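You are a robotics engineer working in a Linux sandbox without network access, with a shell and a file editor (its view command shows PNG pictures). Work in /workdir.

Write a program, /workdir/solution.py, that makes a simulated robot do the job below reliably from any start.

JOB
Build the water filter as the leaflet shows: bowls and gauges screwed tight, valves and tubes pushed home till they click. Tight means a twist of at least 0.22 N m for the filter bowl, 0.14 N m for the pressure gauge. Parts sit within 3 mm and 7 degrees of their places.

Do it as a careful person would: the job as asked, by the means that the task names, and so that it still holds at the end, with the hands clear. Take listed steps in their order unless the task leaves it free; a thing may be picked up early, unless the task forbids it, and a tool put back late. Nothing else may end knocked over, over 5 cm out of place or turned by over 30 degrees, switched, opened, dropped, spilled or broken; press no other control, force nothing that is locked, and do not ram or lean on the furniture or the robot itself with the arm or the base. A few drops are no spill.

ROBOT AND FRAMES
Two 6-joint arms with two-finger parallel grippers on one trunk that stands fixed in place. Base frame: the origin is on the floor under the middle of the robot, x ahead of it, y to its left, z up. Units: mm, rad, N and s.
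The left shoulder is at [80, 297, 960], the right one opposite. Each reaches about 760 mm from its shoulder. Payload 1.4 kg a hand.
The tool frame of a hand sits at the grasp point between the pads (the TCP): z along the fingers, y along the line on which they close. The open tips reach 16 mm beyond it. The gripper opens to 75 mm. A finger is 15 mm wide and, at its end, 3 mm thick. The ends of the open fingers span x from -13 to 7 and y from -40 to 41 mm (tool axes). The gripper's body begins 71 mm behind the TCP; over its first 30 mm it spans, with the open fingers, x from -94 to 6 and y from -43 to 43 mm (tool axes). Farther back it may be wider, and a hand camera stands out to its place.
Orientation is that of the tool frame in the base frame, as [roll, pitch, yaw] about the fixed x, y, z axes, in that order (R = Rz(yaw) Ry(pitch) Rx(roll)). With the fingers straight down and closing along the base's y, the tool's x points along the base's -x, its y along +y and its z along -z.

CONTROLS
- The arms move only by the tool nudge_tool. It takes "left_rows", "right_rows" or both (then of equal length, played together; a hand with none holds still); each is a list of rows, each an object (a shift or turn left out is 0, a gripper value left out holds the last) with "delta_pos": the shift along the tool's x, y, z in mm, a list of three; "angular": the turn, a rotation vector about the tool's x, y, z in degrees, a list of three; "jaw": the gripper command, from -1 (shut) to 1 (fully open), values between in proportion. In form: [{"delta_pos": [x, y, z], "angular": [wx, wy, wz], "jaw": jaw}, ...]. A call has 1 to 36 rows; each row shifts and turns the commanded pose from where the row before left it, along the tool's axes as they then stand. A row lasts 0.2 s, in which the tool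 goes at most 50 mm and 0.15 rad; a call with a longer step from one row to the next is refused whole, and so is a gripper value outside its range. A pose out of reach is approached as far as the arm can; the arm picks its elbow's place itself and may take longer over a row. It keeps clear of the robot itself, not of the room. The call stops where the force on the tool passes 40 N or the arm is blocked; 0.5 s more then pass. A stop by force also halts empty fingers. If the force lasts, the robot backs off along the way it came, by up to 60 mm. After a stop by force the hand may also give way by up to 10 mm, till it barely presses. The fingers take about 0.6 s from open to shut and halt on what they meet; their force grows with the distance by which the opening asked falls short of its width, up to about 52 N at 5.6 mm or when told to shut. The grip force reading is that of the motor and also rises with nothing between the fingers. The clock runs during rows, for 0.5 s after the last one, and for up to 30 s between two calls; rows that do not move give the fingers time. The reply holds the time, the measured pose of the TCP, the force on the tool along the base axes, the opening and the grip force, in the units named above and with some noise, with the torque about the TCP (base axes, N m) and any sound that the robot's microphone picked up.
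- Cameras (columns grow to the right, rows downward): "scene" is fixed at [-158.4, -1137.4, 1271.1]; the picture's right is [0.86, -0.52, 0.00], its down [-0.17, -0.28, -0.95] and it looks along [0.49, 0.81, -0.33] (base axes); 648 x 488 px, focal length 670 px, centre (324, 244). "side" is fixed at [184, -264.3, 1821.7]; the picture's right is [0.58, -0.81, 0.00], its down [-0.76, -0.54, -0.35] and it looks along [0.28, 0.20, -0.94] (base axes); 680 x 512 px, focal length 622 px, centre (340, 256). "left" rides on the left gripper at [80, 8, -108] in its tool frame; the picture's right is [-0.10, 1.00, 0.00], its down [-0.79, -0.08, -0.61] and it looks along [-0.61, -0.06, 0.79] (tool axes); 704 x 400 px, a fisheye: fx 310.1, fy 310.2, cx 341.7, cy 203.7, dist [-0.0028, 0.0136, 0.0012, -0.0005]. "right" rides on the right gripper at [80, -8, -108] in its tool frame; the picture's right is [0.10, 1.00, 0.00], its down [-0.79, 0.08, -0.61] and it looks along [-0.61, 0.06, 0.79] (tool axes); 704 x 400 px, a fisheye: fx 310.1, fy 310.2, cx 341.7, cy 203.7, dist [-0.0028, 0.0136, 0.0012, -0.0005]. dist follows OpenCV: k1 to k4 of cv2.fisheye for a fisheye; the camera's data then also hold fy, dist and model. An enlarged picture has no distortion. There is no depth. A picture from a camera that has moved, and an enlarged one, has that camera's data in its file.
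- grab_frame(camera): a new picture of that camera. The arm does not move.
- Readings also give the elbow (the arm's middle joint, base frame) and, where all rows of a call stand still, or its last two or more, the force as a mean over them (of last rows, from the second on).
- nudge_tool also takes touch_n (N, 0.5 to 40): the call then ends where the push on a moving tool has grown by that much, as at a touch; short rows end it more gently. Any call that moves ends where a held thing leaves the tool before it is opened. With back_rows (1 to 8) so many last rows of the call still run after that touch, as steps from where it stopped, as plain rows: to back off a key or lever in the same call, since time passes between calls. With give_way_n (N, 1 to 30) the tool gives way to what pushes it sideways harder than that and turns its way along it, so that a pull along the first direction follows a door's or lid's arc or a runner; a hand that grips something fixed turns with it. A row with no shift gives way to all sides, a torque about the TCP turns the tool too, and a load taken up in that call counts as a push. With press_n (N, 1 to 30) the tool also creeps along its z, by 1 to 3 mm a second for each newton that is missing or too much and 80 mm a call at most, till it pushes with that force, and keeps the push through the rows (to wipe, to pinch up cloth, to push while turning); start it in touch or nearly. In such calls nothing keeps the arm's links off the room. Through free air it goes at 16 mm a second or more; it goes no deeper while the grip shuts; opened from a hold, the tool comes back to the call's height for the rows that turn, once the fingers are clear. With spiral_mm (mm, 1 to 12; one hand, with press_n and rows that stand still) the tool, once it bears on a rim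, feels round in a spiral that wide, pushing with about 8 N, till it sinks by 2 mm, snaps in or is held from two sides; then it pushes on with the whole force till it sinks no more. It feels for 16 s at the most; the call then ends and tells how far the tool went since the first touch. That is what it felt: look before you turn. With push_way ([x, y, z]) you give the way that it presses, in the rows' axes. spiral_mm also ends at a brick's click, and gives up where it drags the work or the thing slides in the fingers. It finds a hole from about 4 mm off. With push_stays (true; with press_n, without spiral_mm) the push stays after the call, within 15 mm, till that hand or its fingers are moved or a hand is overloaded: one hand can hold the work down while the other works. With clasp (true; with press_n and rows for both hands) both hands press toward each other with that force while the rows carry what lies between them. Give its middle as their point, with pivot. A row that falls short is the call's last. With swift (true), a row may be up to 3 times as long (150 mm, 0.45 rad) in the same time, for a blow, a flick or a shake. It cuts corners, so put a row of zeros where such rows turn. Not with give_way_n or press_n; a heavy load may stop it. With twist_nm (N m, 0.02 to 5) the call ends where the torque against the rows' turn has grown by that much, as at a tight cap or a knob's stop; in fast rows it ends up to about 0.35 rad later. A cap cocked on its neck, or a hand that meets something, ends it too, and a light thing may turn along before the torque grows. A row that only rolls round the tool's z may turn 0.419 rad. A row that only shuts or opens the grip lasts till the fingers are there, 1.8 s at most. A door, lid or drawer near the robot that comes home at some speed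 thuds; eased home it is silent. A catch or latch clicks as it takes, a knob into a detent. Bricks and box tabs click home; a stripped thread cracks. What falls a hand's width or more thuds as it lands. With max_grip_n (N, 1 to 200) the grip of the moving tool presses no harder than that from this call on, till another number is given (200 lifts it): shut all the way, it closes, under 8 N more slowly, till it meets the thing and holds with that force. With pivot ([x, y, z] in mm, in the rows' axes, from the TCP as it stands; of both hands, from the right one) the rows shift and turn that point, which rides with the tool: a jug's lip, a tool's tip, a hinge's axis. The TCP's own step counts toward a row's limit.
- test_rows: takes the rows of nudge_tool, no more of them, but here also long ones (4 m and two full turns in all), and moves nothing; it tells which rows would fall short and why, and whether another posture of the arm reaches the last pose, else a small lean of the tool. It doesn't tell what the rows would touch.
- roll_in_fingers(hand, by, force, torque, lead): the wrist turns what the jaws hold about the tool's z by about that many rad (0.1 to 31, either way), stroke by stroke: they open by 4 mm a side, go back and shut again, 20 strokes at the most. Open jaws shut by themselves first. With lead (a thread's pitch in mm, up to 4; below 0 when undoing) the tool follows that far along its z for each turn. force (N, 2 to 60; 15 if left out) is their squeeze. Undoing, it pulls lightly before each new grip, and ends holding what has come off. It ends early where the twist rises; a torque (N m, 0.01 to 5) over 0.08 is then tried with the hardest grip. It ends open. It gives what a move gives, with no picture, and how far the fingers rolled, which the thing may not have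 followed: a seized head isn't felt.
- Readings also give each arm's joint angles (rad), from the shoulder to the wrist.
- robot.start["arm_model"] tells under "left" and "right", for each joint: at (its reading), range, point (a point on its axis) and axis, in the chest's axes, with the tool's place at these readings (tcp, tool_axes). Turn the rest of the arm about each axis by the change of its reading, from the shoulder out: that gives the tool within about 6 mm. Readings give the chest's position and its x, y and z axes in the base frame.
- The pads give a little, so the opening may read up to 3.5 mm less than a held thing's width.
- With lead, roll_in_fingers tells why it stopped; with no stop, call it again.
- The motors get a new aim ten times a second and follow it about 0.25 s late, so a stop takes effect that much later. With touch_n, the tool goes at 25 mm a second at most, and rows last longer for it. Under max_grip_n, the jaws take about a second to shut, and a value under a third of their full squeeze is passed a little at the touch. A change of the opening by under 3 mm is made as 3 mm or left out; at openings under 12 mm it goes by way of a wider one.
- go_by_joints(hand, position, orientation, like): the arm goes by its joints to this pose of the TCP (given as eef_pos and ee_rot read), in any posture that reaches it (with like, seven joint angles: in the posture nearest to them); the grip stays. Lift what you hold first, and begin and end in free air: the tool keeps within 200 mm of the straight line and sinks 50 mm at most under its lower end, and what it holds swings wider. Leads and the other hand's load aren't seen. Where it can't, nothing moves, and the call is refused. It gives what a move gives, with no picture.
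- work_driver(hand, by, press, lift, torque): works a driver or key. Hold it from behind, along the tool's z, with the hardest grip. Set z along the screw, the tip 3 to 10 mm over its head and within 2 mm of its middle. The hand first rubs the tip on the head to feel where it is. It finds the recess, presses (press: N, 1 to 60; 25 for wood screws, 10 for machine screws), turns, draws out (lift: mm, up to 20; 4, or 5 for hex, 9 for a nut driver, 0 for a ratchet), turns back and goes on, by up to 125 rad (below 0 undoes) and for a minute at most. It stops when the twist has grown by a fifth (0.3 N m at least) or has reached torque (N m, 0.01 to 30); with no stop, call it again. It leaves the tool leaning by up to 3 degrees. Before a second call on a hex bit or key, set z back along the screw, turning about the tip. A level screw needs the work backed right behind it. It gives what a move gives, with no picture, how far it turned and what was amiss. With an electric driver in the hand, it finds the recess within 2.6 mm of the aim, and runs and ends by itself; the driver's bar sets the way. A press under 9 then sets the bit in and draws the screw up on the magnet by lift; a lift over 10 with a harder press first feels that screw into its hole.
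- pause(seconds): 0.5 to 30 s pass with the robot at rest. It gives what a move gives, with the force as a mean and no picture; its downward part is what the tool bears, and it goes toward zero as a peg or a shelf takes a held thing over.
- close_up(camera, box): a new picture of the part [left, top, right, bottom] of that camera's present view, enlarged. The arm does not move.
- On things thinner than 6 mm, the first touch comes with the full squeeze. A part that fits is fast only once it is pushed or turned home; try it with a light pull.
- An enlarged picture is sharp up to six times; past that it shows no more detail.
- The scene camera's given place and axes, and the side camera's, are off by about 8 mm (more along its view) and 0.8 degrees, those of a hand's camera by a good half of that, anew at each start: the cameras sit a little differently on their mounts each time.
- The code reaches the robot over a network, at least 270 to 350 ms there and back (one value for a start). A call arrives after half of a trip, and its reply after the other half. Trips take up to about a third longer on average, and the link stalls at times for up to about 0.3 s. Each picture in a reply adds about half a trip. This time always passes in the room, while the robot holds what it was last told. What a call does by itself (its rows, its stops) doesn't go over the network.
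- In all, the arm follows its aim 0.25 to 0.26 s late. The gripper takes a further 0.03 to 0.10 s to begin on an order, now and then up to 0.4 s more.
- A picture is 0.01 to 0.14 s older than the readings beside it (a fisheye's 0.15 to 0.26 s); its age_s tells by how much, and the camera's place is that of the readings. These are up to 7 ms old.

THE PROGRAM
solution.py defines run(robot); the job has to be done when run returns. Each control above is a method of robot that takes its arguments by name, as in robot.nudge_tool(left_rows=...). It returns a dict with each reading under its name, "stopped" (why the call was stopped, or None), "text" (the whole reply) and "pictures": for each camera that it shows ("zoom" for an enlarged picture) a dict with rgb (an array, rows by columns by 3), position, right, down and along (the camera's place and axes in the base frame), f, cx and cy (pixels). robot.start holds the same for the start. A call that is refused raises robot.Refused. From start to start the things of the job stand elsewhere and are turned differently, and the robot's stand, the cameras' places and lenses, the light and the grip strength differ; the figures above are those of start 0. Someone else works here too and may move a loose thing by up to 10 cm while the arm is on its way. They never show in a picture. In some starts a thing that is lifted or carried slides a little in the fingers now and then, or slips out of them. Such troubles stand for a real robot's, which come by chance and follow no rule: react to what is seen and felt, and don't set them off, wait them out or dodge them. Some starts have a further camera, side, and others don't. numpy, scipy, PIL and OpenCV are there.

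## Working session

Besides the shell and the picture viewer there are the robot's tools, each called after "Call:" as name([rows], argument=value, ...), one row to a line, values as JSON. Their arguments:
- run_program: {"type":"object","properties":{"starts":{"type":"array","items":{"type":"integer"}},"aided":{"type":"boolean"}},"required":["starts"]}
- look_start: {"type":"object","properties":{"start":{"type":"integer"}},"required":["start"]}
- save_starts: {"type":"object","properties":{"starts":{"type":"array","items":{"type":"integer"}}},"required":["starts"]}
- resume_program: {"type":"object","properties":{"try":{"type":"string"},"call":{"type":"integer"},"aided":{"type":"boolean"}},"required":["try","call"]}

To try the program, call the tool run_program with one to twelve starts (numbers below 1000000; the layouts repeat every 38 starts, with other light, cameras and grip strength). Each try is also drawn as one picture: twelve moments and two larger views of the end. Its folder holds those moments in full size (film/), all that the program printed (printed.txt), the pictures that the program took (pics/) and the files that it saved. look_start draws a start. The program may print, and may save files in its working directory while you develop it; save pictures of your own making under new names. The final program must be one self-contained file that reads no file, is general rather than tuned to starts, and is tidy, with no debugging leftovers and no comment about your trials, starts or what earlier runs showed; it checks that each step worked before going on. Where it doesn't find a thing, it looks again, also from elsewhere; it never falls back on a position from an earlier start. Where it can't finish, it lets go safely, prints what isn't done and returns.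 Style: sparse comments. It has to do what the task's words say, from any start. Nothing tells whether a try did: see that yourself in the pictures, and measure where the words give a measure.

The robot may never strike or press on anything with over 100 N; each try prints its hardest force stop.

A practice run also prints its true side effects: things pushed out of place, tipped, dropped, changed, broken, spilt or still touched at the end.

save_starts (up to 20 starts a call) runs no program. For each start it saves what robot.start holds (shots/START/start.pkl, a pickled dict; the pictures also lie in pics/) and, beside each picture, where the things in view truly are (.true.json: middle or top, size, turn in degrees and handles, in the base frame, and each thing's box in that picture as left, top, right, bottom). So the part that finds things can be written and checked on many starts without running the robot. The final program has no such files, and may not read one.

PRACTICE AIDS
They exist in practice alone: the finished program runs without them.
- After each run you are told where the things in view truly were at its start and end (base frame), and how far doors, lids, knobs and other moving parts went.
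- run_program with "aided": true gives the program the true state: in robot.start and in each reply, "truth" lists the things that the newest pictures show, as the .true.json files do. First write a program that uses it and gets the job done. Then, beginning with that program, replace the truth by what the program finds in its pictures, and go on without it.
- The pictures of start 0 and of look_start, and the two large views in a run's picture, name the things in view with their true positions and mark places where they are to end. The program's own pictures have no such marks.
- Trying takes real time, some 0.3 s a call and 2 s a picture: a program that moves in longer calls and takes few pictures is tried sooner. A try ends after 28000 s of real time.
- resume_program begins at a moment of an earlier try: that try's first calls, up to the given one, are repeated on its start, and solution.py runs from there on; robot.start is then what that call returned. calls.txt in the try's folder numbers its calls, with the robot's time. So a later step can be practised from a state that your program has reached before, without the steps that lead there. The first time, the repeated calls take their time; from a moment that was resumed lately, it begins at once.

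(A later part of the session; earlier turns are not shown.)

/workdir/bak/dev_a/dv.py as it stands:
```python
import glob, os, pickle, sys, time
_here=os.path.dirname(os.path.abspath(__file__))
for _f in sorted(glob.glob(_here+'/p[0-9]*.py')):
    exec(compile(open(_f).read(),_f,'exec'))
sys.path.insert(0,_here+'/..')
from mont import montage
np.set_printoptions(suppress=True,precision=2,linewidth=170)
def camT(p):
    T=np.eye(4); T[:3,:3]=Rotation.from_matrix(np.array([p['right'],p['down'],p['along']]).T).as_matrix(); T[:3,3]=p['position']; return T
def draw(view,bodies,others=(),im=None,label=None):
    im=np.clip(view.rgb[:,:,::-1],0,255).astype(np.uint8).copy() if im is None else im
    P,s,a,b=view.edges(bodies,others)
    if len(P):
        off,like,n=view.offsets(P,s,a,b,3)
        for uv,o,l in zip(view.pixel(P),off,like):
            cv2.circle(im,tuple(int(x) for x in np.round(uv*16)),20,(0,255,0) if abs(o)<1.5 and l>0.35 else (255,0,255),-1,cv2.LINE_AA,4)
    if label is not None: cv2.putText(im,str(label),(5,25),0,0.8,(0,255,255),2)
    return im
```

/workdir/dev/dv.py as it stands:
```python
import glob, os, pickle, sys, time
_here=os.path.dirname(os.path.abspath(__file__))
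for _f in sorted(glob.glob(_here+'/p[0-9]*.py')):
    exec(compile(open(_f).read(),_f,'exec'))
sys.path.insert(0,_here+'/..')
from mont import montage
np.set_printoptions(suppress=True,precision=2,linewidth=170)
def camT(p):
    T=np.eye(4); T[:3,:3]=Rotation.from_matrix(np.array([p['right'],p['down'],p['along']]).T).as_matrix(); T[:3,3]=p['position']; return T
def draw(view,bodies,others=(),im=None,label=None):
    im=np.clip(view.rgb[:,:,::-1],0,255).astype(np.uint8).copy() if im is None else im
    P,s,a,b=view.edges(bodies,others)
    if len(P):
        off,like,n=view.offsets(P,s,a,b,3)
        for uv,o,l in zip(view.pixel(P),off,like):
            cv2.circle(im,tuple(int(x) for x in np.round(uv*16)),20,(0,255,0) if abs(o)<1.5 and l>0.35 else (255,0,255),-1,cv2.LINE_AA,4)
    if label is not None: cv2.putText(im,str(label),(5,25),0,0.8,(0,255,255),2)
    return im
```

```bash
cd /workdir; cat dev/p4_arm.py dev/hooks.py
```

```text
# ---------------------------------------------------------------- one arm

BASE, OFFSET, SAG, LASH, PLAY, MOUNT = (slice(6 * k, 6 * k + 6) for k in range(6))
PLAY_SD = np.array([0.09, 0.07, 0.07, 0.12, 0.12, 0.12]) * DEG
FRICTION = np.array([0, 0.12, 0.12, 0.55, 0.42, 0.52]) * DEG
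STIFFNESS = np.array([330, 250, 250, 10, 10, 10]) * 1000.0
OPEN = 75.0


def read_pose(reply, name):
    T = shift(*reply[name + '_eef_pos'])
    T[:3, :3] = Rotation.from_euler('xyz', reply[name + '_ee_rot']).as_matrix()
    return T


def picture_pose(picture):
    T = shift(*picture['position'])
    T[:3, :3] = Rotation.from_matrix(np.array([picture[k] for k in ('right', 'down', 'along')]).T).as_matrix()
    return T


class Arm:
    """Moves one arm and keeps learning, from its camera, where it truly is.

    The state x holds the error of the base, joint offsets, sag, backlash, passing play and the camera's mount.
    """

    def __init__(self, robot, name):
        self.robot, self.name, self.side = robot, name, 1 if name == 'left' else -1
        self.nominal, self.mount = shift(60, 300 * self.side, 960), camera_mount(self.side)
        self.lens, self.balance, self.load = robot.start['pictures'][name], 1.0, None
        self.x = np.zeros(36)
        self.x[SAG], self.x[LASH] = np.array([0, 0, 0, 0.35, 0.7, 0]) * DEG, np.array([-0.1, -0.04, 0, 0, -0.04, -0.04]) * DEG
        self.P = np.diag(np.r_[50, 110, 10, np.r_[0.4, 0.4, 4, 1.5, 1.5, 1.5, 3, 3, 3, 0.02, 0.08, 0.08, 0.4, 0.6, 0.6, [0.07] * 6] * DEG,
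                               PLAY_SD, 5, 5, 5, [0.6 * DEG] * 3] ** 2)
        self.q, self.lean = solve(self.nominal, read_pose(robot.start, name)), np.zeros(6)
        self.command = self.q
        self.note(robot.start)

    def note(self, reply):
        self.reply, self.gap = reply, reply[self.name + '_finger_gap']
        self.feel(read_pose(reply, self.name))

    def feel(self, T):
        q = solve(self.nominal, T)
        keep = np.ones(36)
        keep[PLAY] = np.exp(-np.minimum(abs(q - self.q), 0.15) / 0.4 - norm(q - self.q) / 0.8)
        self.x, self.P = self.x * keep, self.P * np.outer(keep, keep)
        self.P[PLAY, PLAY] += np.diag((1 - keep[PLAY] ** 2) * PLAY_SD ** 2)
        self.lean = np.clip(self.lean + (q - self.q) / (0.15 * DEG), -1, 1)
        self.q, self.torques = q, weight_torques(chain(self.nominal, q))

    # ---- where it is

    def base(self, x):
        return motion(x[..., BASE]) @ shift(-540, 0, -740) @ self.nominal

    def bias(self, x):
        return x[..., OFFSET] + x[..., PLAY] + x[..., SAG] * self.torques + x[..., LASH] * self.lean

    def frames(self, q):
        return chain(self.base(self.x), q + self.bias(self.x))

    def joints(self, T):
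        return solve(self.base(self.x), T) - self.bias(self.x)

    @property
    def T(self):
        return self.frames(self.q)[-1]

    def eye(self, x):
        return self.mount @ motion(x[..., MOUNT])

    def camera(self, x):
        return chain(self.base(x), self.q + self.bias(x))[-1] @ self.eye(x)

    def seeming(self, camera, believed, pivot, x):
        """How the scene seems moved about the pivot if the state is x, and the derivative of that."""
        d = between(shift(*pivot), believed @ inv(camera(x + 1e-5 * np.eye(37, 36, -1))) @ shift(*pivot))
        return d[0], (d[1:] - d[0]).T / 1e-5

    def doubt(self, view, pivot):
        H = self.seeming(self.camera, view.T, pivot, self.x)[1]
        return H @ self.P @ H.T

    def learn(self, view, pivot, fit, noise, camera=None):
        """Takes in a fit. Returns the share of its pose change that is put down to the noise."""
        camera, x = camera or self.camera, self.x
        for _ in range(3):
            d, H = self.seeming(camera, view.T, pivot, x)
            K = inv(np.eye(6) + fit.info @ (H @ self.P @ H.T + noise))
            gain = K @ (fit.pull - fit.info @ (d + H @ (self.x - x)))
            x = self.x + self.P @ H.T @ gain
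        P = self.P - self.P @ H.T @ K @ fit.info @ H @ self.P
        self.x, self.P, view.T = x, (P + P.T) / 2, camera(x)
        return noise @ gain

    def look(self, points):
        """An enlarged picture that holds these points."""
        p = apply(inv(self.camera(self.x)), points)
        xy = np.clip(p[:, :2] / np.maximum(p[:, 2:], 1), (-1.3, -1.7), (1.3, 0.6))
        middle = np.clip((xy.min(0) + xy.max(0)) / 2, -0.65, 0.65)
        half = np.clip(abs(xy - middle).max(), 0.2, 1.1)
        ends = middle + np.array([[-half, 0], [half, 0]])
        uv = ends * (self.lens['f'] * np.arctan(norm(ends)) / norm(ends))[:, None] + [self.lens['cx'], self.lens['cy']]
        height, width = self.lens['rgb'].shape[:2]
        row = int(np.clip(uv[:, 1].mean(), 16, height - 16))
        box = [int(max(uv[0, 0], 0)), row - 15, int(min(uv[1, 0], width)), row + 15]
        for _ in range(3):
            # a picture is older than its readings, so the arm must have been at rest
            before, picture = self.T, self.robot.close_up(camera=self.name, box=box)['pictures']['zoom']
            self.feel(picture_pose(picture) @ inv(self.mount))
            if norm(between(before, self.T) * [1, 1, 1, 150, 150, 150]) < 0.9:
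                break
        return View(picture, self.camera(self.x), self.balance)

    def own(self):
        """What of the arm shows in its pictures."""
        return [hand_body(self.gap).at(self.T)] + ([self.load[0].at(self.T @ self.load[1])] if self.load else [])

    def balls(self, q, gap=None, carried=None):
        """Centres and radii of balls that cover the forearm, the hand and what it carries."""
        F = self.frames(q)
        local = hand_balls(self.gap if gap is None else gap, self.side).copy()
        local[:, 3] += 0.025 * np.maximum(norm(local[:, :3]) - 25, 0)
        if carried:
            points = part_balls(carried[0].kind)
            local = np.vstack([local, np.c_[apply(carried[1], points[:, :3]), points[:, 3]]])
        arm = [apply(F[3], [(0, 0, 0), (0, 0, 40)]), apply(F[2], [(0, 0, z) for z in (60, 130, 190)])]
        return np.concatenate([apply(F[-1], local[:, :3]), *arm], -2), np.r_[local[:, 3], [50] * 5]

    # ---- moving

    def play(self, path, gap=None, free=True, **options):
        """Sends joint aims as rows. Returns why the call was stopped, if it was."""
        poses = chain(self.nominal, [self.command, *path])[-1]
        steps = between(np.eye(4), inv(poses[:-1]) @ poses[1:])
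        jaw = {} if gap is None else {'jaw': float(np.clip(2 * gap / OPEN - 1, -1, 1))}
        rows = [{'delta_pos': d[:3].tolist(), 'angular': (d[3:] / DEG).tolist(), **jaw} for d in steps]
        before = self.q
        for k in range(0, len(rows), 36):
            self.note(self.robot.nudge_tool(**{self.name + '_rows': rows[k:k + 36]}, **options))
            if self.reply['stopped']:
                self.command = self.q
                return self.reply['stopped']
        self.command = path[-1]
        if free:
            # the aim is only known by the lag that friction allows
            held = np.clip(self.command - self.q, -FRICTION, FRICTION)
            self.command = self.q + np.where(abs(self.q - before) > 0.2 * DEG, FRICTION * self.lean, held)

    def paced(self, waypoints, speed):
        """Joint aims along the waypoints, at most speed mm a row, that lead by the friction's lag."""
        path = np.vstack([np.linspace(a, b, 9)[1:] for a, b in zip([self.q, *waypoints], waypoints)])
        path = np.vstack([self.q, path])
        poses = chain(self.nominal, path)[-1]
        d = between(poses[:-1], poses[1:])
        turned = np.maximum(norm(d[:, 3:]), abs(np.diff(path, axis=0)).max(1))
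        s = np.r_[0, np.cumsum(np.maximum(norm(d[:, :3]) / speed, turned / min(0.11, speed / 150)) + 1e-9)]
        ease = min(s[-1], 2.0)
        u = np.arange(int(s[-1] + ease) + 2) / int(s[-1] + ease + 1) * (s[-1] + ease)
        rate = np.minimum(np.minimum(u[1:] + u[:-1], 2 * (s[-1] + ease) - u[1:] - u[:-1]) / (2 * ease), 1)
        at = np.r_[0, np.cumsum(rate)] / rate.sum() * s[-1]
        aims = np.array([np.interp(at, s, joint) for joint in path.T]).T
        behind = aims[np.maximum(np.arange(1, len(aims)) - 3, 0)]
        return aims[1:] + FRICTION * np.tanh((aims[1:] - behind) / (0.1 * DEG))

    def follow(self, waypoints, speed=36.0, **options):
        aims = self.paced(waypoints, speed)
        return self.play([*aims, aims[-1]], **options)

    def line(self, goal, speed=10.0, **options):
        T = self.T
        d = between(T, goal)
        count = int(norm(d[:3]) / 15 + norm(d[3:]) / 0.1) + 1
        return self.follow([self.joints(moved(T, d * (k + 1) / count)) for k in range(count)], speed, **options)

    def grip(self, force):
        self.play([self.command], 0.0, max_grip_n=force)
        self.play([self.command] * 2)

    def relax(self, gap=None):
        self.play([self.q] * 2, gap)

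    def rates(self, q, point):
        """How a point (tool frame) moves and the tool turns with each joint."""
        T = self.frames(q + 1e-4 * np.eye(7, 6, -1))[-1] @ shift(*point)
        return between(T[0], T[1:]) / 1e-4

    def lead(self, q, point, force, twist=0.0):
        """How far the aims must lead the soft joints to bear down on the point and twist clockwise (N m) about it."""
        return -self.rates(q, point)[:, [2, 5]] @ [force, 1000 * twist] / STIFFNESS

    def twist(self, point):
        """The torque that holds the tool back from turning clockwise about the vertical through the point."""
        lever = -self.T[:3, :3] @ point / 1000
        return (self.reply[self.name + '_torque'] + np.cross(lever, self.reply[self.name + '_contact_force']))[2]

    def creep(self, point, goal, speed=3.0, **options):
        """Takes a point of the tool to a place nearby with the three big joints, which make small steps best."""
        J, q = self.rates(self.q, point)[:3, :3], self.q
        for _ in range(2):
            q = q + np.r_[np.linalg.solve(J @ J.T + 200 * np.eye(3), J @ (goal - apply(self.frames(q)[-1], point))), 0, 0, 0]
        return self.follow([q], speed, **options)

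    def settle(self, goal, tolerance=1.0, point=(0, 0, 0), tries=5):
        """Corrects until that point of the tool is within the tolerance."""
        tip = shift(*point)
        for _ in range(tries):
            d = between(self.T @ tip, goal @ tip)
            if norm(d[:3] * [1, 1, 0.8]) < tolerance and norm(d[3:]) < 1.2 * DEG * tolerance:
                return
            if norm(d[:3]) > 5 or norm(d[3:]) > 0.8 * DEG * tolerance:
                stopped = self.line(goal)
            else:
                J = self.rates(self.q, point)[:3, :3]
                stopped = self.play([self.command + np.r_[np.linalg.solve(J @ J.T + 400 * np.eye(3), 0.65 * J @ d[:3]), 0, 0, 0]] * 2)
            if stopped:
                raise Trouble('the hand met something')


import dv, os, time, pickle, functools
from dv import *
class S: out=None; n=0; calls=0; t0=time.time(); sim=0; truth=None; M=None; pic=None; fits=[]; quiet=False; lastview=None; bench=None
def say(*a): print(f'[{S.calls:4d} {time.time()-S.t0:5.0f}s]',*a,flush=True,file=S.out)
def d6(d): return (np.asarray(d)/[1,1,1,DEG,DEG,DEG]).round(1)
class Spy:
    def __init__(s,robot):
        S.out=open('log.txt','a'); s.r=robot; s.start=robot.start; s.Refused=robot.Refused; os.makedirs('rec',exist_ok=True); s.took(robot.start)
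    def took(s,r):
        if 'truth' in r:
            S.truth=r['truth']
            g=[t['centre'] for t in r['truth'] if 'gasket' in t['name']]
            if S.M is None and len(g)==3: S.M=np.mean(g,0)*[1,1,0]+[150,0,740]
    def __getattr__(s,name):
        def call(**kw):
            r=getattr(s.r,name)(**kw); S.calls+=1; s.took(r)
            if r.get('stopped'): say('   STOP',name,str(r['stopped'])[:200])
            snd=[l for l in r.get('text','').splitlines() if 'sound' in l.lower() or 'microphone' in l.lower()]
            if snd: say('   SOUND',snd)
            S.last=r
            if name=='close_up': S.pic=r['pictures']['zoom']
            return r
        return call
def flush():
    if S.lastview is None: return
    v,meta=S.lastview; S.lastview=None
    meta['fits']=S.fits; S.fits=[]; meta['T1']=v.T; meta['balance']=v.balance
    pickle.dump(meta,open(f'rec/{meta["n"]:04d}.pkl','wb'))
def hook(cls,name):
    def deco(f):
        old=getattr(cls,name); setattr(cls,name,lambda *a,**k: f(old,*a,**k)); return f
    return deco
@hook(Arm,'look')
def _(old,arm,*a,**k):
    flush(); v=old(arm,*a,**k); p=S.pic
    S.lastview=v,dict(n=S.calls,pic={k:x for k,x in p.items() if k!='rgb'},jpg=cv2.imencode('.jpg',p['rgb'][:,:,::-1],[cv2.IMWRITE_JPEG_QUALITY,96,cv2.IMWRITE_JPEG_SAMPLING_FACTOR,cv2.IMWRITE_JPEG_SAMPLING_FACTOR_444])[1],
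        T0=v.T,hand=arm.name,tool=arm.T,gap=arm.gap,truth=S.truth,M=S.M,q=arm.q,x=arm.x,P=arm.P,parts=[(q.kind.name,q.T,q.fitted) for q in S.bench.parts] if S.bench else None)
    return v
@hook(View,'fit')
def _(old,v,bodies,others,pivot,prior,*a,**k):
    F=old(v,bodies,others,pivot,prior,*a,**k)
    P,s,pa,pb=v.edges([b.at(motion(F.step,pivot)@b.T) for b in bodies],others)
    name=next((k.name for k in KINDS if k.solids is bodies[0].solids),'manifold' if bodies[0].solids is MANIFOLD.solids else 'other')
    if len(P):
        off,like,n=v.offsets(P,s,pa,pb,3); S.fits.append((name,F.share,F.count,v.pixel(P).astype(np.float32),(abs(off)<1.3+v.f/1500)&(like>0.35)))
    if not S.quiet: say(f'      fit {name} share {F.share:.2f} n {F.count} step',d6(F.step),'sd',d6(np.sqrt(np.diag(prior))),f'f {v.f:.0f}')
    return F
KINDS=[GASKET,BOWL,GAUGE,*CARTRIDGES,*VALVES,*TUBES]
def compare(part):
    if S.truth is None or S.M is None or part.T is None: return ''
    c=apply(part.T,[0,0,part.kind.height/2]); ts=[t for t in S.truth if part.kind.name in t['name']]
    if not ts: return 'no truth'
    t=min(ts,key=lambda t:norm(np.array(t['centre'])-S.M-c))
    return f"err {(c-(np.array(t['centre'])-S.M)).round(1)} yaw {np.arctan2(part.T[1,2],part.T[0,2])/DEG:.0f}/{t['yaw']} tilt {np.arccos(np.clip(part.T[2,2],-1,1))/DEG:.1f}/{t['tilt']}"
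@hook(Bench,'see')
def _(old,b,arm,view,part,*a,**k):
    r=old(b,arm,view,part,*a,**k); say('   see',part.kind.name,r,(part.centre.round(1),compare(part)) if r else ''); return r
@hook(Bench,'__init__')
def _(old,b,*a): old(b,*a); S.bench=b
@hook(Bench,'route')
def _(old,b,*a):
    t=time.time(); r=old(b,*a)
    if time.time()-t>0.5 or len(r)>1: say('   route',len(r),f'{time.time()-t:.1f}s')
    return r
def state(arm): return ' '.join(f'{n} {(arm.x[s]/([1,1,1,DEG,DEG,DEG] if n in("base","mount") else DEG)).round(2)}' for n,s in dict(base=BASE,off=OFFSET,sag=SAG,lash=LASH,mount=MOUNT).items())
import io
REG=[*KINDS,*[k.solids for k in KINDS],*[k.hull for k in KINDS],MANIFOLD,LEAFLET.solids,LEAFLET.hull,RACK.solids,HOLDER.solids]
def save(b):
    class P(pickle.Pickler):
        def persistent_id(s,o):
            if isinstance(o,Spy): return -1
            return next((i for i,r in enumerate(REG) if r is o),None) if isinstance(o,(list,Body)) else None
    for a in b.arms: a.reply={k:v for k,v in a.reply.items() if k!='pictures'}
    with open(f'state{S.calls:04d}.pkl','wb') as f: P(f).dump((b,S.calls,S.M))
def restore(path,robot=None):
    class U(pickle.Unpickler):
        def persistent_load(s,i): return robot if i==-1 else REG[i]
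    b,S.calls,S.M=U(open(path,'rb')).load(); S.bench=b
    for p in b.parts: Body.__init__(p,p.kind.solids,p.T,p.kind.hull)
    return b

def resume(robot,run):
    spy=Spy(robot); b=restore(run if run.endswith('.pkl') else sorted(glob.glob(f'/workdir/runs/{run}*/state*.pkl'))[-1],spy)
    b.__class__=globals().get('Job',Hands); return b
def rel(arm):
    r=arm.reply; n=arm.name
    return f"F {np.round(r[n+'_contact_force'],1)} M {np.round(r[n+'_torque'],2)} gap {r[n+'_finger_gap']:.1f} grip {r[n+'_grasp_force']:.1f}"
def held(arm):
    p,G=arm.load; T=arm.T@G; q=Part(p.kind); q.T=T
    return f'held at {T[:3,3].round(1)} lean {(T[:2,2]/DEG).round(1)} '+compare(q)
def snap(arm,points):
    v=arm.look(points); return v

@hook(Arm,'grip')
def _(old,arm,*a,**k):
    r=old(arm,*a,**k); say('   grip',rel(arm)); return r
@hook(Arm,'settle')
def _(old,arm,goal,tol=1.0,point=(0,0,0),*a,**k):
    n=S.calls; r=old(arm,goal,tol,point,*a,**k)
    if S.calls>n and not S.quiet: say(f'      settle {S.calls-n} calls tol {tol} left',d6(between(arm.T@shift(*point),goal@shift(*point))))
    return r
@hook(Hands,'see_held')
def _(old,b,arm,*a,**k):
    r=old(b,arm,*a,**k); say('   see_held',r,held(arm)); return r

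def truth_of(b,arm,part):
    if S.truth is None: return ''
    c=part.centre if part.T is not None else apply(arm.T@arm.load[1],part.middle)
    ts=[t for t in S.truth if part.kind.name in t['name']]
    if not ts: return 'no truth'
    t=min(ts,key=lambda t:norm(np.array(t['centre'])-S.M-c)); return f"TRUE {np.array(t['centre'])-S.M} yaw {t['yaw']} tilt {t['tilt']}"

def old_state(b):
    for a in b.arms: a.x[2]+=1.0
    for p in b.parts:
        if p.T is not None: p.T=shift(z=1.0)@p.T
@hook(Planner,'plan')
def _(old,p,seat):
    t=time.time(); m=old(p,seat); k=p.kind
    say(f'plan {k.name} at {p.part.centre.round()} c{m.cost:.1f} {m.arm.name} h{k.levels[m.grip]:.0f} t{k.tilts[m.grip]/DEG:.0f} {m.take*15}>{m.put*15}','seat' if m.last else f'rest {m.goal[:3,3].round()} {m.goal[2,2]:.0f}',f'{time.time()-t:.1f}s'); return m
@hook(Arm,'creep')
def _(old,arm,point,goal,*a,**k):
    r=old(arm,point,goal,*a,**k); say('   creep to',np.round(goal,1),'got',apply(arm.T,point).round(1),rel(arm)); return r
@hook(Arm,'twist')
def _(old,arm,*a):
    r=old(arm,*a); say(f'   twist {r:.2f}',rel(arm)); return r
@hook(Job,'check')
def _(old,b,arm,seat,part):
    r=old(b,arm,seat,part); q=Part(part.kind); q.T=seat.T
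    say('check',part.kind.name,r,None if part.T is None else d6(between(seat.T,part.T)),truth_of(b,arm,q),'want',apply(seat.T,[0,0,part.kind.height/2])); return r
@hook(Job,'fill')
def _(old,b,seat):
    try: return old(b,seat)
    finally: save(b)
def feet(name):
    return [(np.round(np.array(t['centre'][:2])-S.M[:2]).tolist(),t['foot_top_z'][0]-740,t['yaw'],t['tilt']) for t in S.truth if name in t['name'] and t['foot_top_z'][0]>760]
```

```bash
cd /workdir; cat dev/p5_bench.py
```

```text
# ---------------------------------------------------------------- finding things and ways

def blobs(mask, least):
    _, _, stats, centres = cv2.connectedComponentsWithStats(mask.astype(np.uint8))
    return centres[1:][stats[1:, 4] >= least]


def corners(centre, radius):
    return centre + radius * np.vstack([np.eye(3), -np.eye(3)])


def manifold_guesses(view):
    """Poses of the manifold that three evenly spaced blue spots suggest."""
    spots, guesses = view.on_level(blobs(closeness(view.tint, PAINT['blue']) > 0.45, 6), 56.0)[:40], []
    for a, b in itertools.permutations(spots, 2):
        miss = norm(spots - (a + b) / 2).min()
        if 115 < norm(a - b) < 215 and miss < 8 and a[1] - b[1] > abs(a[0] - b[0]):
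            yaw = np.arctan2(b[0] - a[0], a[1] - b[1])
            guesses.append((miss + abs(norm(a - b) - 160) / 6, shift(*(a + b)[:2] / 2) @ rz(yaw) @ shift(-NECKS[1][0])))
    return [T for _, T in sorted(guesses, key=lambda g: g[0])[:8]]


def guesses(view, kind, others, count):
    """The rest poses at which the picture's colours best suit this kind of part."""
    new = view.unexplained(others)
    maps = {p: cv2.GaussianBlur(closeness(view.tint, PAINT[p]) * new, (0, 0), 2) for p in {probe[-1] for probe in kind.probes}}
    anything = cv2.dilate(np.max(list(maps.values()), 0), np.ones((9, 9)))
    x, y = grid(np.arange(BENCH_X[0] + 5, BENCH_X[1] - 10, 5.0), np.arange(BENCH_Y[0] + 5, BENCH_Y[1], 5.0))
    poses, scores = [], []
    for rest in kind.rests:
        middle = apply(rest, [0, 0, kind.height / 2])
        p = np.c_[x, y, 0 * x] + middle
        uv = view.pixel(p)
        keep = view.shows(uv, 10) & (norm(p - view.T[:3, 3]) < 650)
        if kind is not GASKET:
            keep &= anything[tuple(np.clip(uv, 0, view.size - 1).astype(int).T[::-1])] > 0.4
        keep[keep] = clearance(p[keep, None], 0, others, -10) > 3
        for yaw in np.arange(0, 360, 360 if rest[2, 2] > 0.5 else 10) * DEG * keep.any():
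            T = rz(yaw) @ rest
            side = unit(np.cross(view.T[:3, 3] - p[keep], T[:3, 2]))
            toward, score = np.cross(T[:3, 2], side), 0
            for *at, ahead, aside, weight, paint in kind.probes:
                uv = view.pixel(p[keep] - middle + apply(T, at) + ahead * toward + aside * side)
                score += weight * view.shows(uv) * maps[paint][tuple(np.clip(uv, 0, view.size - 1).astype(int).T[::-1])]
            best = np.argsort(-score)[:300]
            poses += list(shift(x[keep][best], y[keep][best]) @ T)
            scores += list(score[best] / sum(max(probe[-2], 0) for probe in kind.probes))
    chosen = []
    for k in np.argsort(scores)[::-1][:3000]:
        if scores[k] < 0.22 or len(chosen) == count:
            break
        here = apply(poses[k], kind.middle)
        if all(norm(apply(T, kind.middle) - here) > 0.6 * kind.radius for T in chosen):
            chosen.append(poses[k])
    return chosen


def looseness(kind, T, mm):
    """How a resting part may be off: mostly along the bench, and turned if that shows."""
    spin = 0.01 if kind.round and abs(T[2, 2]) > 0.7 else min(1.5 * mm, 10)
    return spread([mm, mm, 0.4 + mm / 15], [0.3 + mm / 15, 0.3 + mm / 15, spin])


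def alike(kind, T, eye):
    """The rest poses that look much like T from the eye."""
    middle = apply(T, [0, 0, kind.height / 2])
    heading = np.arctan2(T[1, 2], T[0, 2])
    if kind is GASKET:
        return [shift(*(eye + (middle - eye) * (eye[2] - r[2, 3] - 3) / (eye[2] - middle[2]))[:2]) @ r for r in kind.rests]
    if abs(T[2, 2]) > 0.7:
        return [T] if kind.round else [T @ rz(a) for a in HEADINGS[::2]]
    return [shift(*middle[:2]) @ rz(heading + a) @ rest for rest in kind.rests if rest[2, 2] < 0.5
            for a in (0, np.pi)[:1 + (kind is BOWL)]]


def weigh(view, body, others, prior, clear=0.5):
    """Fits a body to the picture. Returns how well it is borne out (0 to 1), and the fit."""
    fit = view.fit([body], others, body.centre, prior)
    shown, colour = view.cover(body.at(motion(fit.step, body.centre) @ body.T), others)
    return np.sqrt(fit.share * colour) * min(shown / clear, fit.count / 20, 1) - 0.005 * fit.strain, fit


class Bench:
    """What is known of the bench, and how the arms get about over it."""

    def __init__(self, robot):
        self.robot, self.rng = robot, np.random.default_rng(0)
        self.arms = [Arm(robot, 'left'), Arm(robot, 'right')]
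        self.parts = [Part(k) for k in [GASKET] * 3 + [BOWL] * 3 + VALVES + TUBES + CARTRIDGES[::-1] + [GAUGE] * 2]
        self.leaflet = LEAFLET.at(shift(85))
        self.furniture = [MANIFOLD, self.leaflet]
        self.floor = 130.0

    def bodies(self, *leave):
        return self.furniture + [p for p in self.parts if p.T is not None and p not in leave]

    def obstacles(self, arm, *leave):
        other = self.arms[arm is self.arms[0]].frames(self.arms[arm is self.arms[0]].q)
        limbs = [Body([], other[-1], [box((-125, 105), (-65, 65), (-215, 16), 'any')]),
                 Body([], other[2], [Rod(60, 0, FORE + 40, 'any')])]
        trunk = Body([], arm.base(arm.x) @ inv(arm.nominal), STAND)
        return self.bodies(*leave) + limbs + [trunk, WALL]

    # ---- ways

    def room(self, arm, q, gap=None):
        return clearance(*arm.balls(q, gap, arm.load), self.obstacles(arm), self.floor)

    def route(self, arm, goal, gap):
        """Joint waypoints to the goal that keep clear of everything."""
        ends = np.array([arm.q, goal])
        tips, tight = arm.frames(ends)[-1][:, :3, 3], self.room(arm, ends, gap) - 1.5

        def clear(a, b):
            q = np.linspace(a, b, int(abs(b - a).max() / 0.04) + 2)
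            need = (tight + 0.2 * norm(arm.frames(q)[-1][:, None, :3, 3] - tips)).min(1)
            return all((self.room(arm, q[k::3], gap) >= np.minimum(need[k::3], 22)).all() for k in range(min(3, len(q))))

        if clear(*ends):
            return [goal]
        for noise in (0.08, 0.25, 0.5):
            raised = np.c_[ends[:, 0], [[-0.25, 1.35, 1.3, 0, 0]] * 2]
            vias = ends + self.rng.uniform(0.1, 1, (24, 2, 1)) * (raised - ends) * self.rng.uniform(0.3, 1, (24, 2, 6))
            vias = np.clip(vias + self.rng.normal(0, noise, vias.shape), LOW + 0.1, HIGH - 0.1)
            near = [list(itertools.islice((v for v in sorted(vias[:, k], key=lambda v: norm(v - ends[k])) if clear(ends[k], v)), 8))
                    for k in (0, 1)]
            ways = [[a, goal] for a in near[0]] + [[arm.q, b] for b in near[1]] + [[a, b] for a in near[0] for b in near[1]]
            for a, b in sorted(ways, key=lambda w: norm(np.diff([arm.q, *w, goal], axis=0)).sum()):
                if clear(a, b):
                    return [a, b, goal]
        raise Trouble('no free way')

    def travel(self, arm, goal, gap=None):
        """Moves to joint angles; the fingers take the given opening on the way."""
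        way = self.route(arm, goal, None if gap is None else max(gap, arm.gap))
        if arm.follow(way, 28.0 if arm.load else 36.0, gap=gap):
            raise Trouble('the arm met something on its way')

    def rest_pose(self, arm):
        return np.array([0.75 * arm.side, -0.3, 1.6, 1.35, 0, 0])

    def use(self, arm):
        """Takes the other arm out of the way."""
        other = self.arms[arm is self.arms[0]]
        if abs(other.q - self.rest_pose(other)).max() > 0.1:
            self.travel(other, self.rest_pose(other))

    def face(self, arm, target, distance, whim=0.3):
        """Moves to a pose from which the camera has a free view of the target; whim makes it vary."""
        self.use(arm)
        n, rand = 500, self.rng.uniform
        out = target - arm.base(arm.x)[:3, 3]
        T = aim(np.arctan2(out[1], out[0]) + rand(-1, 1, n), rand(-0.2, 1.0, n), rand(-1.2, 1.2, n))
        sight = (T @ arm.mount @ rx(rand(0.2, 0.5, n)))[:, :3, 2]
        eyes = target - sight * distance * rand(0.9, 1.3, (n, 1))
        T[:, :3, 3] = eyes - T[:, :3, :3] @ arm.mount[:3, 3]
        q = arm.joints(T)
        cost = 2 * sight[:, 2] + 0.15 * norm(q - arm.q) + norm(eyes - target) / distance + rand(0, whim, n)
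        cost[(slack(q) < 0.15) | (sight[:, 2] > -0.4)] = np.inf
        for k in np.argsort(cost)[:min(60, np.isfinite(cost).sum())]:
            if self.room(arm, q[k:k + 1], OPEN)[0] > 24 and cast(eyes[k], sight[k:k + 1], self.bodies())[0] > norm(eyes[k] - target) - 70:
                return self.travel(arm, q[k])
        raise Trouble('no place to look from')

    # ---- seeing

    def fix(self, arm, view, pivot):
        """Corrects the arm's pose by what the picture shows of the manifold."""
        marks = [MANIFOLD] + [p for p in self.parts if p.fitted and p.kind is BOWL]
        others = [b for b in self.bodies() if b not in marks] + arm.own()
        fit = view.fit(marks, others, pivot, 2 * arm.doubt(view, pivot) + spread(1, 0.2))
        if fit.share < 0.45 or fit.count < 25:
            return False
        arm.learn(view, pivot, fit, spread(0.25, 0.08))
        return True

    def around(self, arm, part, T):
        """What may hide the part or lie behind it; a tube stands in something."""
        foot = [STUMP.at(shift(*T[:2, 3]))] if part.kind in TUBES and T[2, 2] > 0.7 and T[2, 3] > 2 else []
        return self.bodies(part) + arm.own() + foot

    def see(self, arm, view, part, poses, least=0.5, clear=0.4):
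        """Takes the best of these poses for the part, if the picture bears it out."""
        best = None
        for T in poses:
            pivot, noise = apply(T, part.middle), looseness(part.kind, T, part.doubt)
            prior = 2 * arm.doubt(view, pivot) + noise + spread(1.0, 0.5)
            worth, fit = weigh(view, part.at(T), self.around(arm, part, T), prior, clear)
            if worth > least and clearance((pivot + fit.step[:3])[None, None], 0, self.bodies(part), -10)[0] > -2:
                least, best = worth, (fit, T, pivot, noise)
        if best:
            fit, T, pivot, noise = best
            part.T = motion(arm.learn(view, pivot, fit, noise + spread(0.5, 0.5)), pivot) @ T
            part.T = self.right_way(view, part, part.T, self.around(arm, part, T))
        return best is not None

    def right_way(self, view, part, T, others):
        """Tells a valve's ends apart by its lever, which reaches farther toward the lower one."""
        if part.sure:
            return T
        ways = [T, T @ shift(z=part.kind.height) @ rx(np.pi)]
        kept, flipped = (view.agreement(part.at(way), others)[1] for way in ways)
        part.sure = abs(kept - flipped) > 8
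        return ways[int(flipped > kept + 2)]

    def first_sight(self, arm):
        """Finds the manifold with this arm's camera, and the camera's colour balance."""
        view = arm.look(corners(np.zeros(3), 400))
        pixels = view.rgb[::4, ::4].reshape(-1, 3)
        bright = pixels[np.argsort(-pixels.min(1))[:len(pixels) // 25]]
        view.recolour(170 / np.median(bright, 0))
        fits = [(view.fit([MANIFOLD.at(T)], [LEAFLET.at(T @ shift(85))] + arm.own(), T[:3, 3], spread(18, 4)), T)
                for T in manifold_guesses(view)]
        fit, T = max(fits, key=lambda f: f[0].count * f[0].share, default=(Fit(), None))
        if fit.share < 0.5 or fit.count < 40:
            return False
        step, info = between(np.eye(4), motion(fit.step, T[:3, 3]) @ T), inv(spread(4, 1))
        arm.learn(view, np.zeros(3), Fit(step, info=info, pull=info @ step), spread(1, 0.2))
        uv = view.pixel([(-40, y, DECK) for y in range(-120, 121, 8)])
        arm.balance = view.balance * 182 / np.quantile(sample(view.rgb, uv[None])[0], 0.6, 0)
        return True

    def see_fingers(self, arm, view):
        tool = copy.copy(view)
        tool.T, tool.ground = arm.eye(arm.x), 'any'
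        H = arm.seeming(arm.eye, tool.T, np.zeros(3), arm.x)[1]
        fit = tool.fit([hand_body(arm.gap).at(np.eye(4))], [], np.zeros(3), 2 * H @ arm.P @ H.T + spread(0.7, 0.2))
        if fit.share > 0.5:
            arm.learn(tool, np.zeros(3), fit, spread(0.8, 1.0), arm.eye)
            view.T = arm.camera(arm.x)
        return fit.share > 0.5

    def calibrate(self, arm):
        self.use(arm)
        for heading, shoulder in [(-0.55, -0.3), (-0.3, -0.45), (-0.85, -0.4), (-0.5, 0.0), (0.0, -0.5)]:
            self.travel(arm, np.array([heading * arm.side, shoulder, 1.35 - shoulder, 1.4, 0, 0]), OPEN)
            if self.first_sight(arm):
                break
        else:
            raise Trouble('the manifold is not to be seen')
        fixes = fingers = 0
        for _ in range(14):
            with contextlib.suppress(Trouble):
                self.face(arm, np.array([0, self.rng.uniform(-60, 60), 30]), 300, 3.0)
            view = arm.look(np.vstack([corners(np.zeros(3), 130), corners(arm.T[:3, 3], 45)]))
            fingers += self.see_fingers(arm, view)
            fixes += self.fix(arm, view, np.zeros(3))
            if fixes >= 6 and fingers >= 2:
                break
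        if fixes < 4:
            raise Trouble('the manifold is not seen well enough')
        self.see_leaflet(arm, arm.look(np.array([(60, -260, 0), (60, 260, 0), (170, 0, 130)])))

    def search(self, arm, view, wanted, least):
        """Looks for these parts in a wide picture, and makes sure of each in an enlarged one."""
        eye = view.T[:3, 3]
        for kind in dict.fromkeys(p.kind for p in wanted):
            missing, found = [p for p in wanted if p.kind is kind and p.T is None], []
            for guess in guesses(view, kind, self.bodies() + arm.own(), len(missing) + 2) if missing else []:
                for T in alike(kind, guess, eye) if kind is BOWL else [guess]:
                    pivot = apply(T, kind.middle)
                    prior = arm.doubt(view, pivot) + looseness(kind, T, 7)
                    worth, fit = weigh(view, kind.at(T), self.around(arm, missing[0], T), prior, least + 0.2)
                    unusual = 0.15 * (abs(T[2, 2] - kind.rests[0][2, 2]) > 0.5)
                    found.append((worth - unusual, least + unusual, motion(fit.step * [1, 1, 0, 0, 0, 1], pivot) @ T))
            for worth, needed, T in sorted(found, key=lambda f: -f[0]):
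                if missing and worth > least - 0.1 and clearance(apply(T, [[kind.middle]]), 0, self.bodies(), -10)[0] > 1:
                    missing[0].doubt, missing[0].sure = 5.0, kind.round
                    closer = arm.look(corners(apply(T, kind.middle), 1.2 * kind.radius + 15))
                    if self.see(arm, closer, missing[0], alike(kind, T, eye), needed, least + 0.2):
                        missing.pop(0)

    def review(self, arm, view):
        """Forgets loose parts that should show plainly in the picture and do not."""
        for part in self.parts:
            if part.T is not None and not part.fitted and norm(part.centre - view.T[:3, 3]) < 420:
                others = self.around(arm, part, part.T)
                if view.cover(part, others)[0] > 0.8:
                    prior = 2 * arm.doubt(view, part.centre) + looseness(part.kind, part.T, 5)
                    if weigh(view, part, others, prior)[0] < 0.4:
                        part.T = None

    def lost(self):
        return [p for p in self.parts if p.T is None and not any(arm.load and arm.load[0] is p for arm in self.arms)]

    def survey(self, near=None, rounds=4):
        """Looks over the bench until every part is found."""
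        places = np.array([(x, y * s, 20) for s in (1, -1) for x, y in ((-120, 110), (-130, 380), (110, 390))], float)
        if near is not None:
            places = np.vstack([[*near[:2], 20], places[np.argsort(norm(places - near))]])
        for turn, place in itertools.product(range(rounds), places):
            if not self.lost():
                break
            arm = self.arms[int(place[1] < 0)]
            with contextlib.suppress(Trouble):
                self.face(arm, place, 360 - 30 * turn, 0.3 + turn)
                view = arm.look(corners(place, 220))
                self.review(arm, view)
                self.search(arm, view, self.lost(), max(0.62 - 0.05 * turn, 0.5))

    def find_furniture(self):
        """Places the rack under the gaskets and the holder round the tubes, and finds the leaflet."""
        for body, kinds, across in ((RACK, [GASKET], 90), (HOLDER, TUBES, 0)):
            spots = [p.T[:3, 3] for p in self.parts if p.kind in kinds and p.T is not None and p.T[2, 3] > 2]
            if len(spots) > 1:
                a, b = max(itertools.combinations(spots, 2), key=lambda ends: norm(ends[0] - ends[1]))
                self.furniture.append(body.at(shift(*(a + b)[:2] / 2) @ rz(np.arctan2(b[1] - a[1], b[0] - a[0]) + across * DEG)))

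    def see_leaflet(self, arm, view):
        pivot = self.leaflet.T[:3, 3]
        fit = view.fit([self.leaflet], [MANIFOLD] + arm.own(), pivot, spread([6, 20, 0.3], [0.1, 0.1, 2]))
        if fit.share > 0.5 and fit.count > 25:
            self.leaflet.T = motion(fit.step * [1, 1, 0, 0, 0, 1], pivot) @ self.leaflet.T
```

```bash
cd /workdir; cat dev/p6_plan.py dev/p7_hand.py
```

```text
# ---------------------------------------------------------------- choosing grasps

STANDOFF, SPARE = 48.0, 13.0
Move = collections.namedtuple('Move', 'cost arm grip take put goal last')


class Seat:
    """Where a part is to end, and heights above that: where it enters its fitting, up to where it then
    slides freely, where it is brought in, and where it is let go."""

    def __init__(self, kind, at, z, entry, free, lift, drop=0.0):
        self.kind, self.T, self.part = kind, shift(*at, z), None
        self.entry, self.free, self.lift, self.drop = entry, free, lift, drop


def steps():
    """The leaflet's steps, in order."""
    return [[Seat(GASKET, p, DECK, 19.4, 14, 45, drop=9) for p in NECKS],
            [Seat(k, p, NECK_TOP, 15.1, 0, 30) for k, p in zip(CARTRIDGES, NECKS)],
            [Seat(BOWL, p, DECK + 6, 13.4, 8.7, 112, drop=8) for p in NECKS],
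            [Seat(GAUGE, p, DECK, 10.8, 5, 26) for p in STUDS],
            [Seat(k, p, DECK + 4, 15.7, 5, 30) for k, p in zip(VALVES, STUBS)],
            [Seat(k, p, DECK + 37, 15, 5, 30) for k, p in zip(TUBES, STUBS)]]


def penalty(value, bad, good):
    return np.where(value > bad, 3 * np.maximum((good - value) / (good - bad), 0) ** 2, np.inf)


@functools.cache
def possible(kind):
    """Which grasps leave the hand clear of the part itself."""
    free = np.zeros(kind.grasps.shape[:2], bool)
    for k, width in enumerate(kind.widths):
        poses = [(kind.grasps[k], width + 1, 0.2), (kind.grasps[k] @ shift(z=-15), width + SPARE, 1)]
        free[k] = np.all([clearance(apply(T, hand_balls(gap, 0)[:, :3]), hand_balls(gap, 0)[:, 3], [kind.at(np.eye(4))], -1e3) > least
                          for T, gap, least in poses], 0)
    return free


class Planner:
    """Finds the way of a part to its seat, by up to two rests on the bench."""

    def __init__(self, bench, part):
        self.bench, self.part, self.kind = bench, part, part.kind
        steep = np.minimum(abs(self.kind.tilts), abs(np.pi - self.kind.tilts))
        self.each = (1 + 0.3 * steep ** 2)[:, None]

    def over_bench(self, T):
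        balls = hand_balls(self.kind.widths.max() + SPARE, 0)
        low = (T @ self.kind.grasps)[..., 2, :] @ np.c_[balls[:, :3], np.ones(len(balls))].T - balls[:, 3]
        return possible(self.kind) & (low.min(-1) > 1)

    def reach(self, T, allowed, lift=30.0):
        """Cost of each hand, grip and heading for the part at T, by the joints alone."""
        cost, tools = np.full((2, *allowed.shape), np.inf), T @ self.kind.grasps[allowed]
        for side, arm in enumerate(self.bench.arms):
            margin = slack(arm.joints(tools))
            some = margin > 0.1
            for way in (shift(z=lift) @ tools[some], tools[some] @ shift(z=-STANDOFF)):
                margin[some] = np.minimum(margin[some], slack(arm.joints(way)) + 0.02)
            cost[side][allowed] = penalty(margin, 0.1, 0.45)
        return cost

    def crowding(self, T, cost, ways):
        """Adds the cost of what stands near the hand at T and after these moves (up, back)."""
        bodies = self.bench.bodies(self.part) + [WALL]
        for side, arm in enumerate(self.bench.arms):
            for width in np.unique(self.kind.widths):
                some = np.isfinite(cost[side]) & (self.kind.widths == width)[:, None]
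                if some.any():
                    tools = T @ self.kind.grasps[some]
                    room = [clearance(*arm.balls(arm.joints(shift(z=up) @ tools @ shift(z=-back)), width + (SPARE if up == 0 else 0)),
                                      bodies, -4, 12) for up, back in ways]
                    cost[side][some] += penalty(np.min(room, 0), 1.5, 10)
                    if self.kind is GASKET and T[2, 3] < DECK:
                        squashed = clearance(*arm.balls(arm.joints(tools), 35.0), bodies, -4, 12)
                        cost[side][some] += np.where(squashed > 2, 0, 12)
        return cost

    def handling(self, T, lift=30.0):
        ways = [(0, 0), (0, STANDOFF / 2), (0, STANDOFF), (lift / 2, 0), (lift, 0)]
        return self.crowding(T, self.reach(T, self.over_bench(T), lift), ways)

    def turnable(self, T):
        """Cost of holding the part at T, and for how many steps of heading a hand can turn it clockwise from there."""
        cost = self.crowding(T, self.reach(T, self.over_bench(T), 8.0), [(0, 0)])
        return cost, np.cumprod([np.roll(cost, k, -1) < 3 for k in range(1, 8)], 0).sum(0)

    def finishing(self, seat):
        cost = self.handling(shift(z=seat.drop) @ seat.T, seat.lift - seat.drop) + 1.5 * self.each
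        if self.kind is GAUGE:
            span = self.turnable(seat.T)[1]
            cost += np.where(span > 1, 9 / np.maximum(span, 1), np.inf)
        return cost

    def wrench(self, T):
        """The best arm, grip, first heading and number of headings to screw the part at T."""
        span = self.turnable(T)[1]
        cost = self.handling(T, 8.0) + 2 * self.each + np.where(span > 1, 20 / np.maximum(span, 1), np.inf)
        cost += 9 * (self.kind.widths > self.kind.widths.min())[:, None]
        side, grip, heading = best = np.unravel_index(np.argmin(cost), cost.shape)
        if np.isinf(cost[best]):
            raise Trouble('no way to turn it')
        return self.bench.arms[side], grip, heading, span[best]

    def rests(self, lying):
        """Free places to put the part down: poses, their rough costs, and the cost of using them."""
        kind, radius = self.kind, self.kind.radius if lying else self.kind.widths.max() / 2
        step = 90 if lying else 40
        x, y = grid(np.arange(BENCH_X[0] + radius + 22, 200, step), np.arange(-480, 481, step + 10))
        room = clearance(np.c_[x, y, 0 * x + 3][:, None], radius, self.bench.bodies(self.part), -1e3, 60)
        ways = [rz(a) @ rest for rest in kind.rests if rest[2, 2] < 0.5 for a in HEADINGS[::2]] if lying else [shift()]
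        for way in ways:
            allowed = self.over_bench(way) if lying or kind.round else np.repeat(self.over_bench(way).any(1)[:, None], 24, 1)
            for k in np.flatnonzero(room > 16):
                T = shift(x[k], y[k]) @ way
                cost, price = self.reach(T, allowed), 1 + lying + 20 / room[k] + 8 * (kind in TUBES)
                for j in range(0, 24, 24 if lying or kind.round else 2):
                    yield T @ rz(HEADINGS[j]), np.where(self.over_bench(way) if j == 0 else possible(kind), np.roll(cost, -j, -1), np.inf), price

    def plan(self, seat):
        """The next move, with the cost of all that remain."""
        def least(cost):
            return cost.min(-1, keepdims=True) if self.kind.round else cost

        start, end = self.handling(self.part.T), self.finishing(seat)
        poses, costs, prices, exact = [seat.T], [end], [0.0], {0}
        for wider in (None, False, True):
            for T, cost, price in self.rests(wider) if wider is not None else []:
                if np.isfinite(cost).any():
                    poses.append(T), costs.append(cost.astype(np.float32)), prices.append(price)
            table = np.array([least(c) for c in costs], np.float32)
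            for _ in range(80):
                # onward[n][k]: the least cost from resting at place k, with n more moves at most
                onward = [np.r_[0, [np.inf] * (len(poses) - 1)]]
                leave = [table[0]]
                for _ in range(2):
                    onward.append(np.r_[0, (table[1:] + self.each + leave[-1]).min((1, 2, 3), initial=np.inf) + prices[1:]])
                    leave.append((table + onward[-1][:, None, None, None]).min(0))
                here, way = least(start), []
                for n in (2, 1, 0):
                    total = here + self.each + leave[n]
                    grip = np.unravel_index(np.argmin(total), total.shape)
                    way.append((total[grip], grip, int(np.argmin(table[(slice(None), *grip)] + onward[n]))))
                    here = table[way[-1][2]]
                    if way[-1][2] == 0:
                        break
                rough = {k for *_, k in way} - exact
                if not rough or np.isinf(way[0][0]):
                    break
                for k in rough:
                    costs[k] = self.handling(poses[k])
                    table[k] = least(costs[k])
                exact |= rough
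            total, (side, grip, heading), k = way[0]
            if not rough and total < least(end).min() + {None: 4.5, False: 11, True: np.inf}[wider]:
                take, put = (c[side, grip].argmin() if self.kind.round else heading for c in (start, costs[k]))
                return Move(total, self.bench.arms[side], grip, take, put, poses[k] @ rz(HEADINGS[put] - HEADINGS[take]), k == 0)
        raise Trouble('no way to take it there')


# ---------------------------------------------------------------- handling

def unspun(prior, kind, T):
    """A round part's turn about its own axis does not show."""
    keep = np.eye(6) - kind.round * np.outer(np.r_[0, 0, 0, T[:3, 2]], np.r_[0, 0, 0, T[:3, 2]])
    return keep @ prior @ keep


class Hands(Bench):
    """Takes parts, carries them and puts them down."""

    def refresh(self, arm, part):
        """Looks at a part and its neighbours from above. Returns whether all are where they were."""
        near = [p for p in self.parts if p.T is not None and not p.fitted and norm(p.centre - part.centre) < 170]
        before = [p.centre for p in near]
        self.face(arm, part.centre, 250)
        view = arm.look(corners(part.centre, 150))
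        self.review(arm, view)
        for p in sorted(near, key=lambda p: p is part):
            if p.T is not None:
                p.doubt = 3.0
                self.see(arm, view, p, [p.T], 0.6, 0.7)
        return all(p.T is not None and norm(p.centre - c) < 6 for p, c in zip(near, before))

    def take(self, arm, part, grip, heading):
        kind, grasp, back = part.kind, part.kind.grasps[grip, heading], shift(z=-STANDOFF)
        self.use(arm)
        self.travel(arm, arm.joints(part.T @ grasp @ back), min(kind.widths[grip] + SPARE, OPEN))
        for part.doubt in (4.0, 1.5, 1.0):
            arm.settle(part.T @ grasp @ back, 3.0)
            if not self.see(arm, arm.look(corners(part.centre, 1.1 * part.radius + 12)), part, [part.T]):
                part.T = None
                raise Trouble(f'the {kind.name} is not where it was')
            if part.doubt < 4 and norm(between(arm.T, part.T @ grasp @ back)[:3]) < 5:
                break
        self.reach_in(arm, part.T @ grasp)
        arm.grip(kind.force)
        if kind is GASKET and arm.gap > 41:
            # the fingertips have met the rack
            arm.relax(kind.widths[grip] + SPARE)
            arm.settle(shift(z=3) @ part.T @ grasp, 1.2)
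            arm.grip(kind.force)
        arm.load, part.home, part.T = (part, inv(arm.T) @ part.T), part.T, None
        if not kind.widths[grip] * (0.5 if kind is GASKET else 0.95) - 4 < arm.gap < kind.widths[grip] + 4:
            raise Trouble(f'the fingers missed the {kind.name}')
        if arm.line(shift(z=30) @ arm.T):
            raise Trouble(f'the {kind.name} did not come up')
        if kind is not GASKET:
            self.see_held(arm, self.look_held(arm), [1.5, 1, 1.5], [1.2, 2.5, 1.2])

    def reach_in(self, arm, goal):
        arm.settle(goal @ shift(z=-14), 1.5)
        arm.settle(goal, 1.2)

    def held(self, arm):
        return arm.T @ arm.load[1]

    def look_held(self, arm, extra=()):
        return arm.look(np.vstack([apply(self.held(arm), part_balls(arm.load[0].kind)[:, :3]), corners(arm.T[:3, 3], 35), *extra]))

    def see_held(self, arm, view, mm=(1, 0.5, 1), deg=(1, 2, 1)):
        """Corrects how the part lies in the fingers."""
        part, T = arm.load[0], self.held(arm)
        view.T, view.contrast = arm.camera(arm.x), 0.01
        others = self.bodies() + arm.own()[:1]
        fit = view.fit([part.at(T)], others, arm.T[:3, 3], unspun(spread(mm, deg, arm.T), part.kind, T))
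        if fit.share < 0.6:
            slid = view.fit([part.at(T)], others, arm.T[:3, 3], unspun(spread([4, 1, 4], [2, 8, 2], arm.T), part.kind, T))
            fit = slid if slid.share > fit.share + 0.12 else fit
        seen = fit.share > 0.45 and fit.count > 30
        if seen:
            arm.load = part, inv(arm.T) @ motion(fit.step, arm.T[:3, 3]) @ T
        return seen

    def let_go(self, arm):
        """Opens the fingers a little and backs them off."""
        arm.relax()
        part, part.T, arm.load = arm.load[0], self.held(arm), None
        arm.relax(min(max(arm.gap, part.kind.widths.min()) + SPARE, OPEN))
        arm.line(arm.T @ shift(z=-STANDOFF))

    def bring(self, arm, T):
        self.travel(arm, arm.joints(T @ inv(arm.load[1])))

    def put_down(self, arm, T):
        part = arm.load[0]
        self.bring(arm, shift(z=30) @ T)
        if part.kind is not GASKET:
            self.see_held(arm, self.look_held(arm))
        arm.settle(shift(z=8) @ T @ inv(arm.load[1]), 1.5)
        arm.creep(apply(arm.load[1], part.middle), apply(T, part.middle) - 3 * Z, free=False)
        self.let_go(arm)
        part.T, part.doubt = shift(*(part.centre - apply(T, part.middle))[:2]) @ T, 3.0

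    def look_over(self, arm, at):
        """Looks at the held part and the manifold round a place, and corrects what is known of both."""
        view = self.look_held(arm, [[(0, np.clip(at[1] + y, -180, 180), DECK) for y in (-120, 120)], corners(at, 60)])
        self.fix(arm, view, at)
        return self.see_held(arm, view, *([(2, 0.5, 2), (1, 6, 1)] if arm.load[0].kind is GASKET else []))

    def align(self, arm, goal, tolerance):
        """Brings the held part to a pose over the manifold."""
        for turn in range(5):
            arm.settle(goal @ inv(arm.load[1]), tolerance if turn else 2.5, arm.load[1][:3, 3])
            seen = self.look_over(arm, goal[:3, 3] - 20 * Z)
            miss = between(self.held(arm), goal)
            if turn and seen and norm(miss[:2]) < 1.5 * tolerance and norm(miss[3:5]) < 2 * DEG and abs(miss[5]) < 3 * DEG:
                return
        raise Trouble('the part could not be lined up')
```

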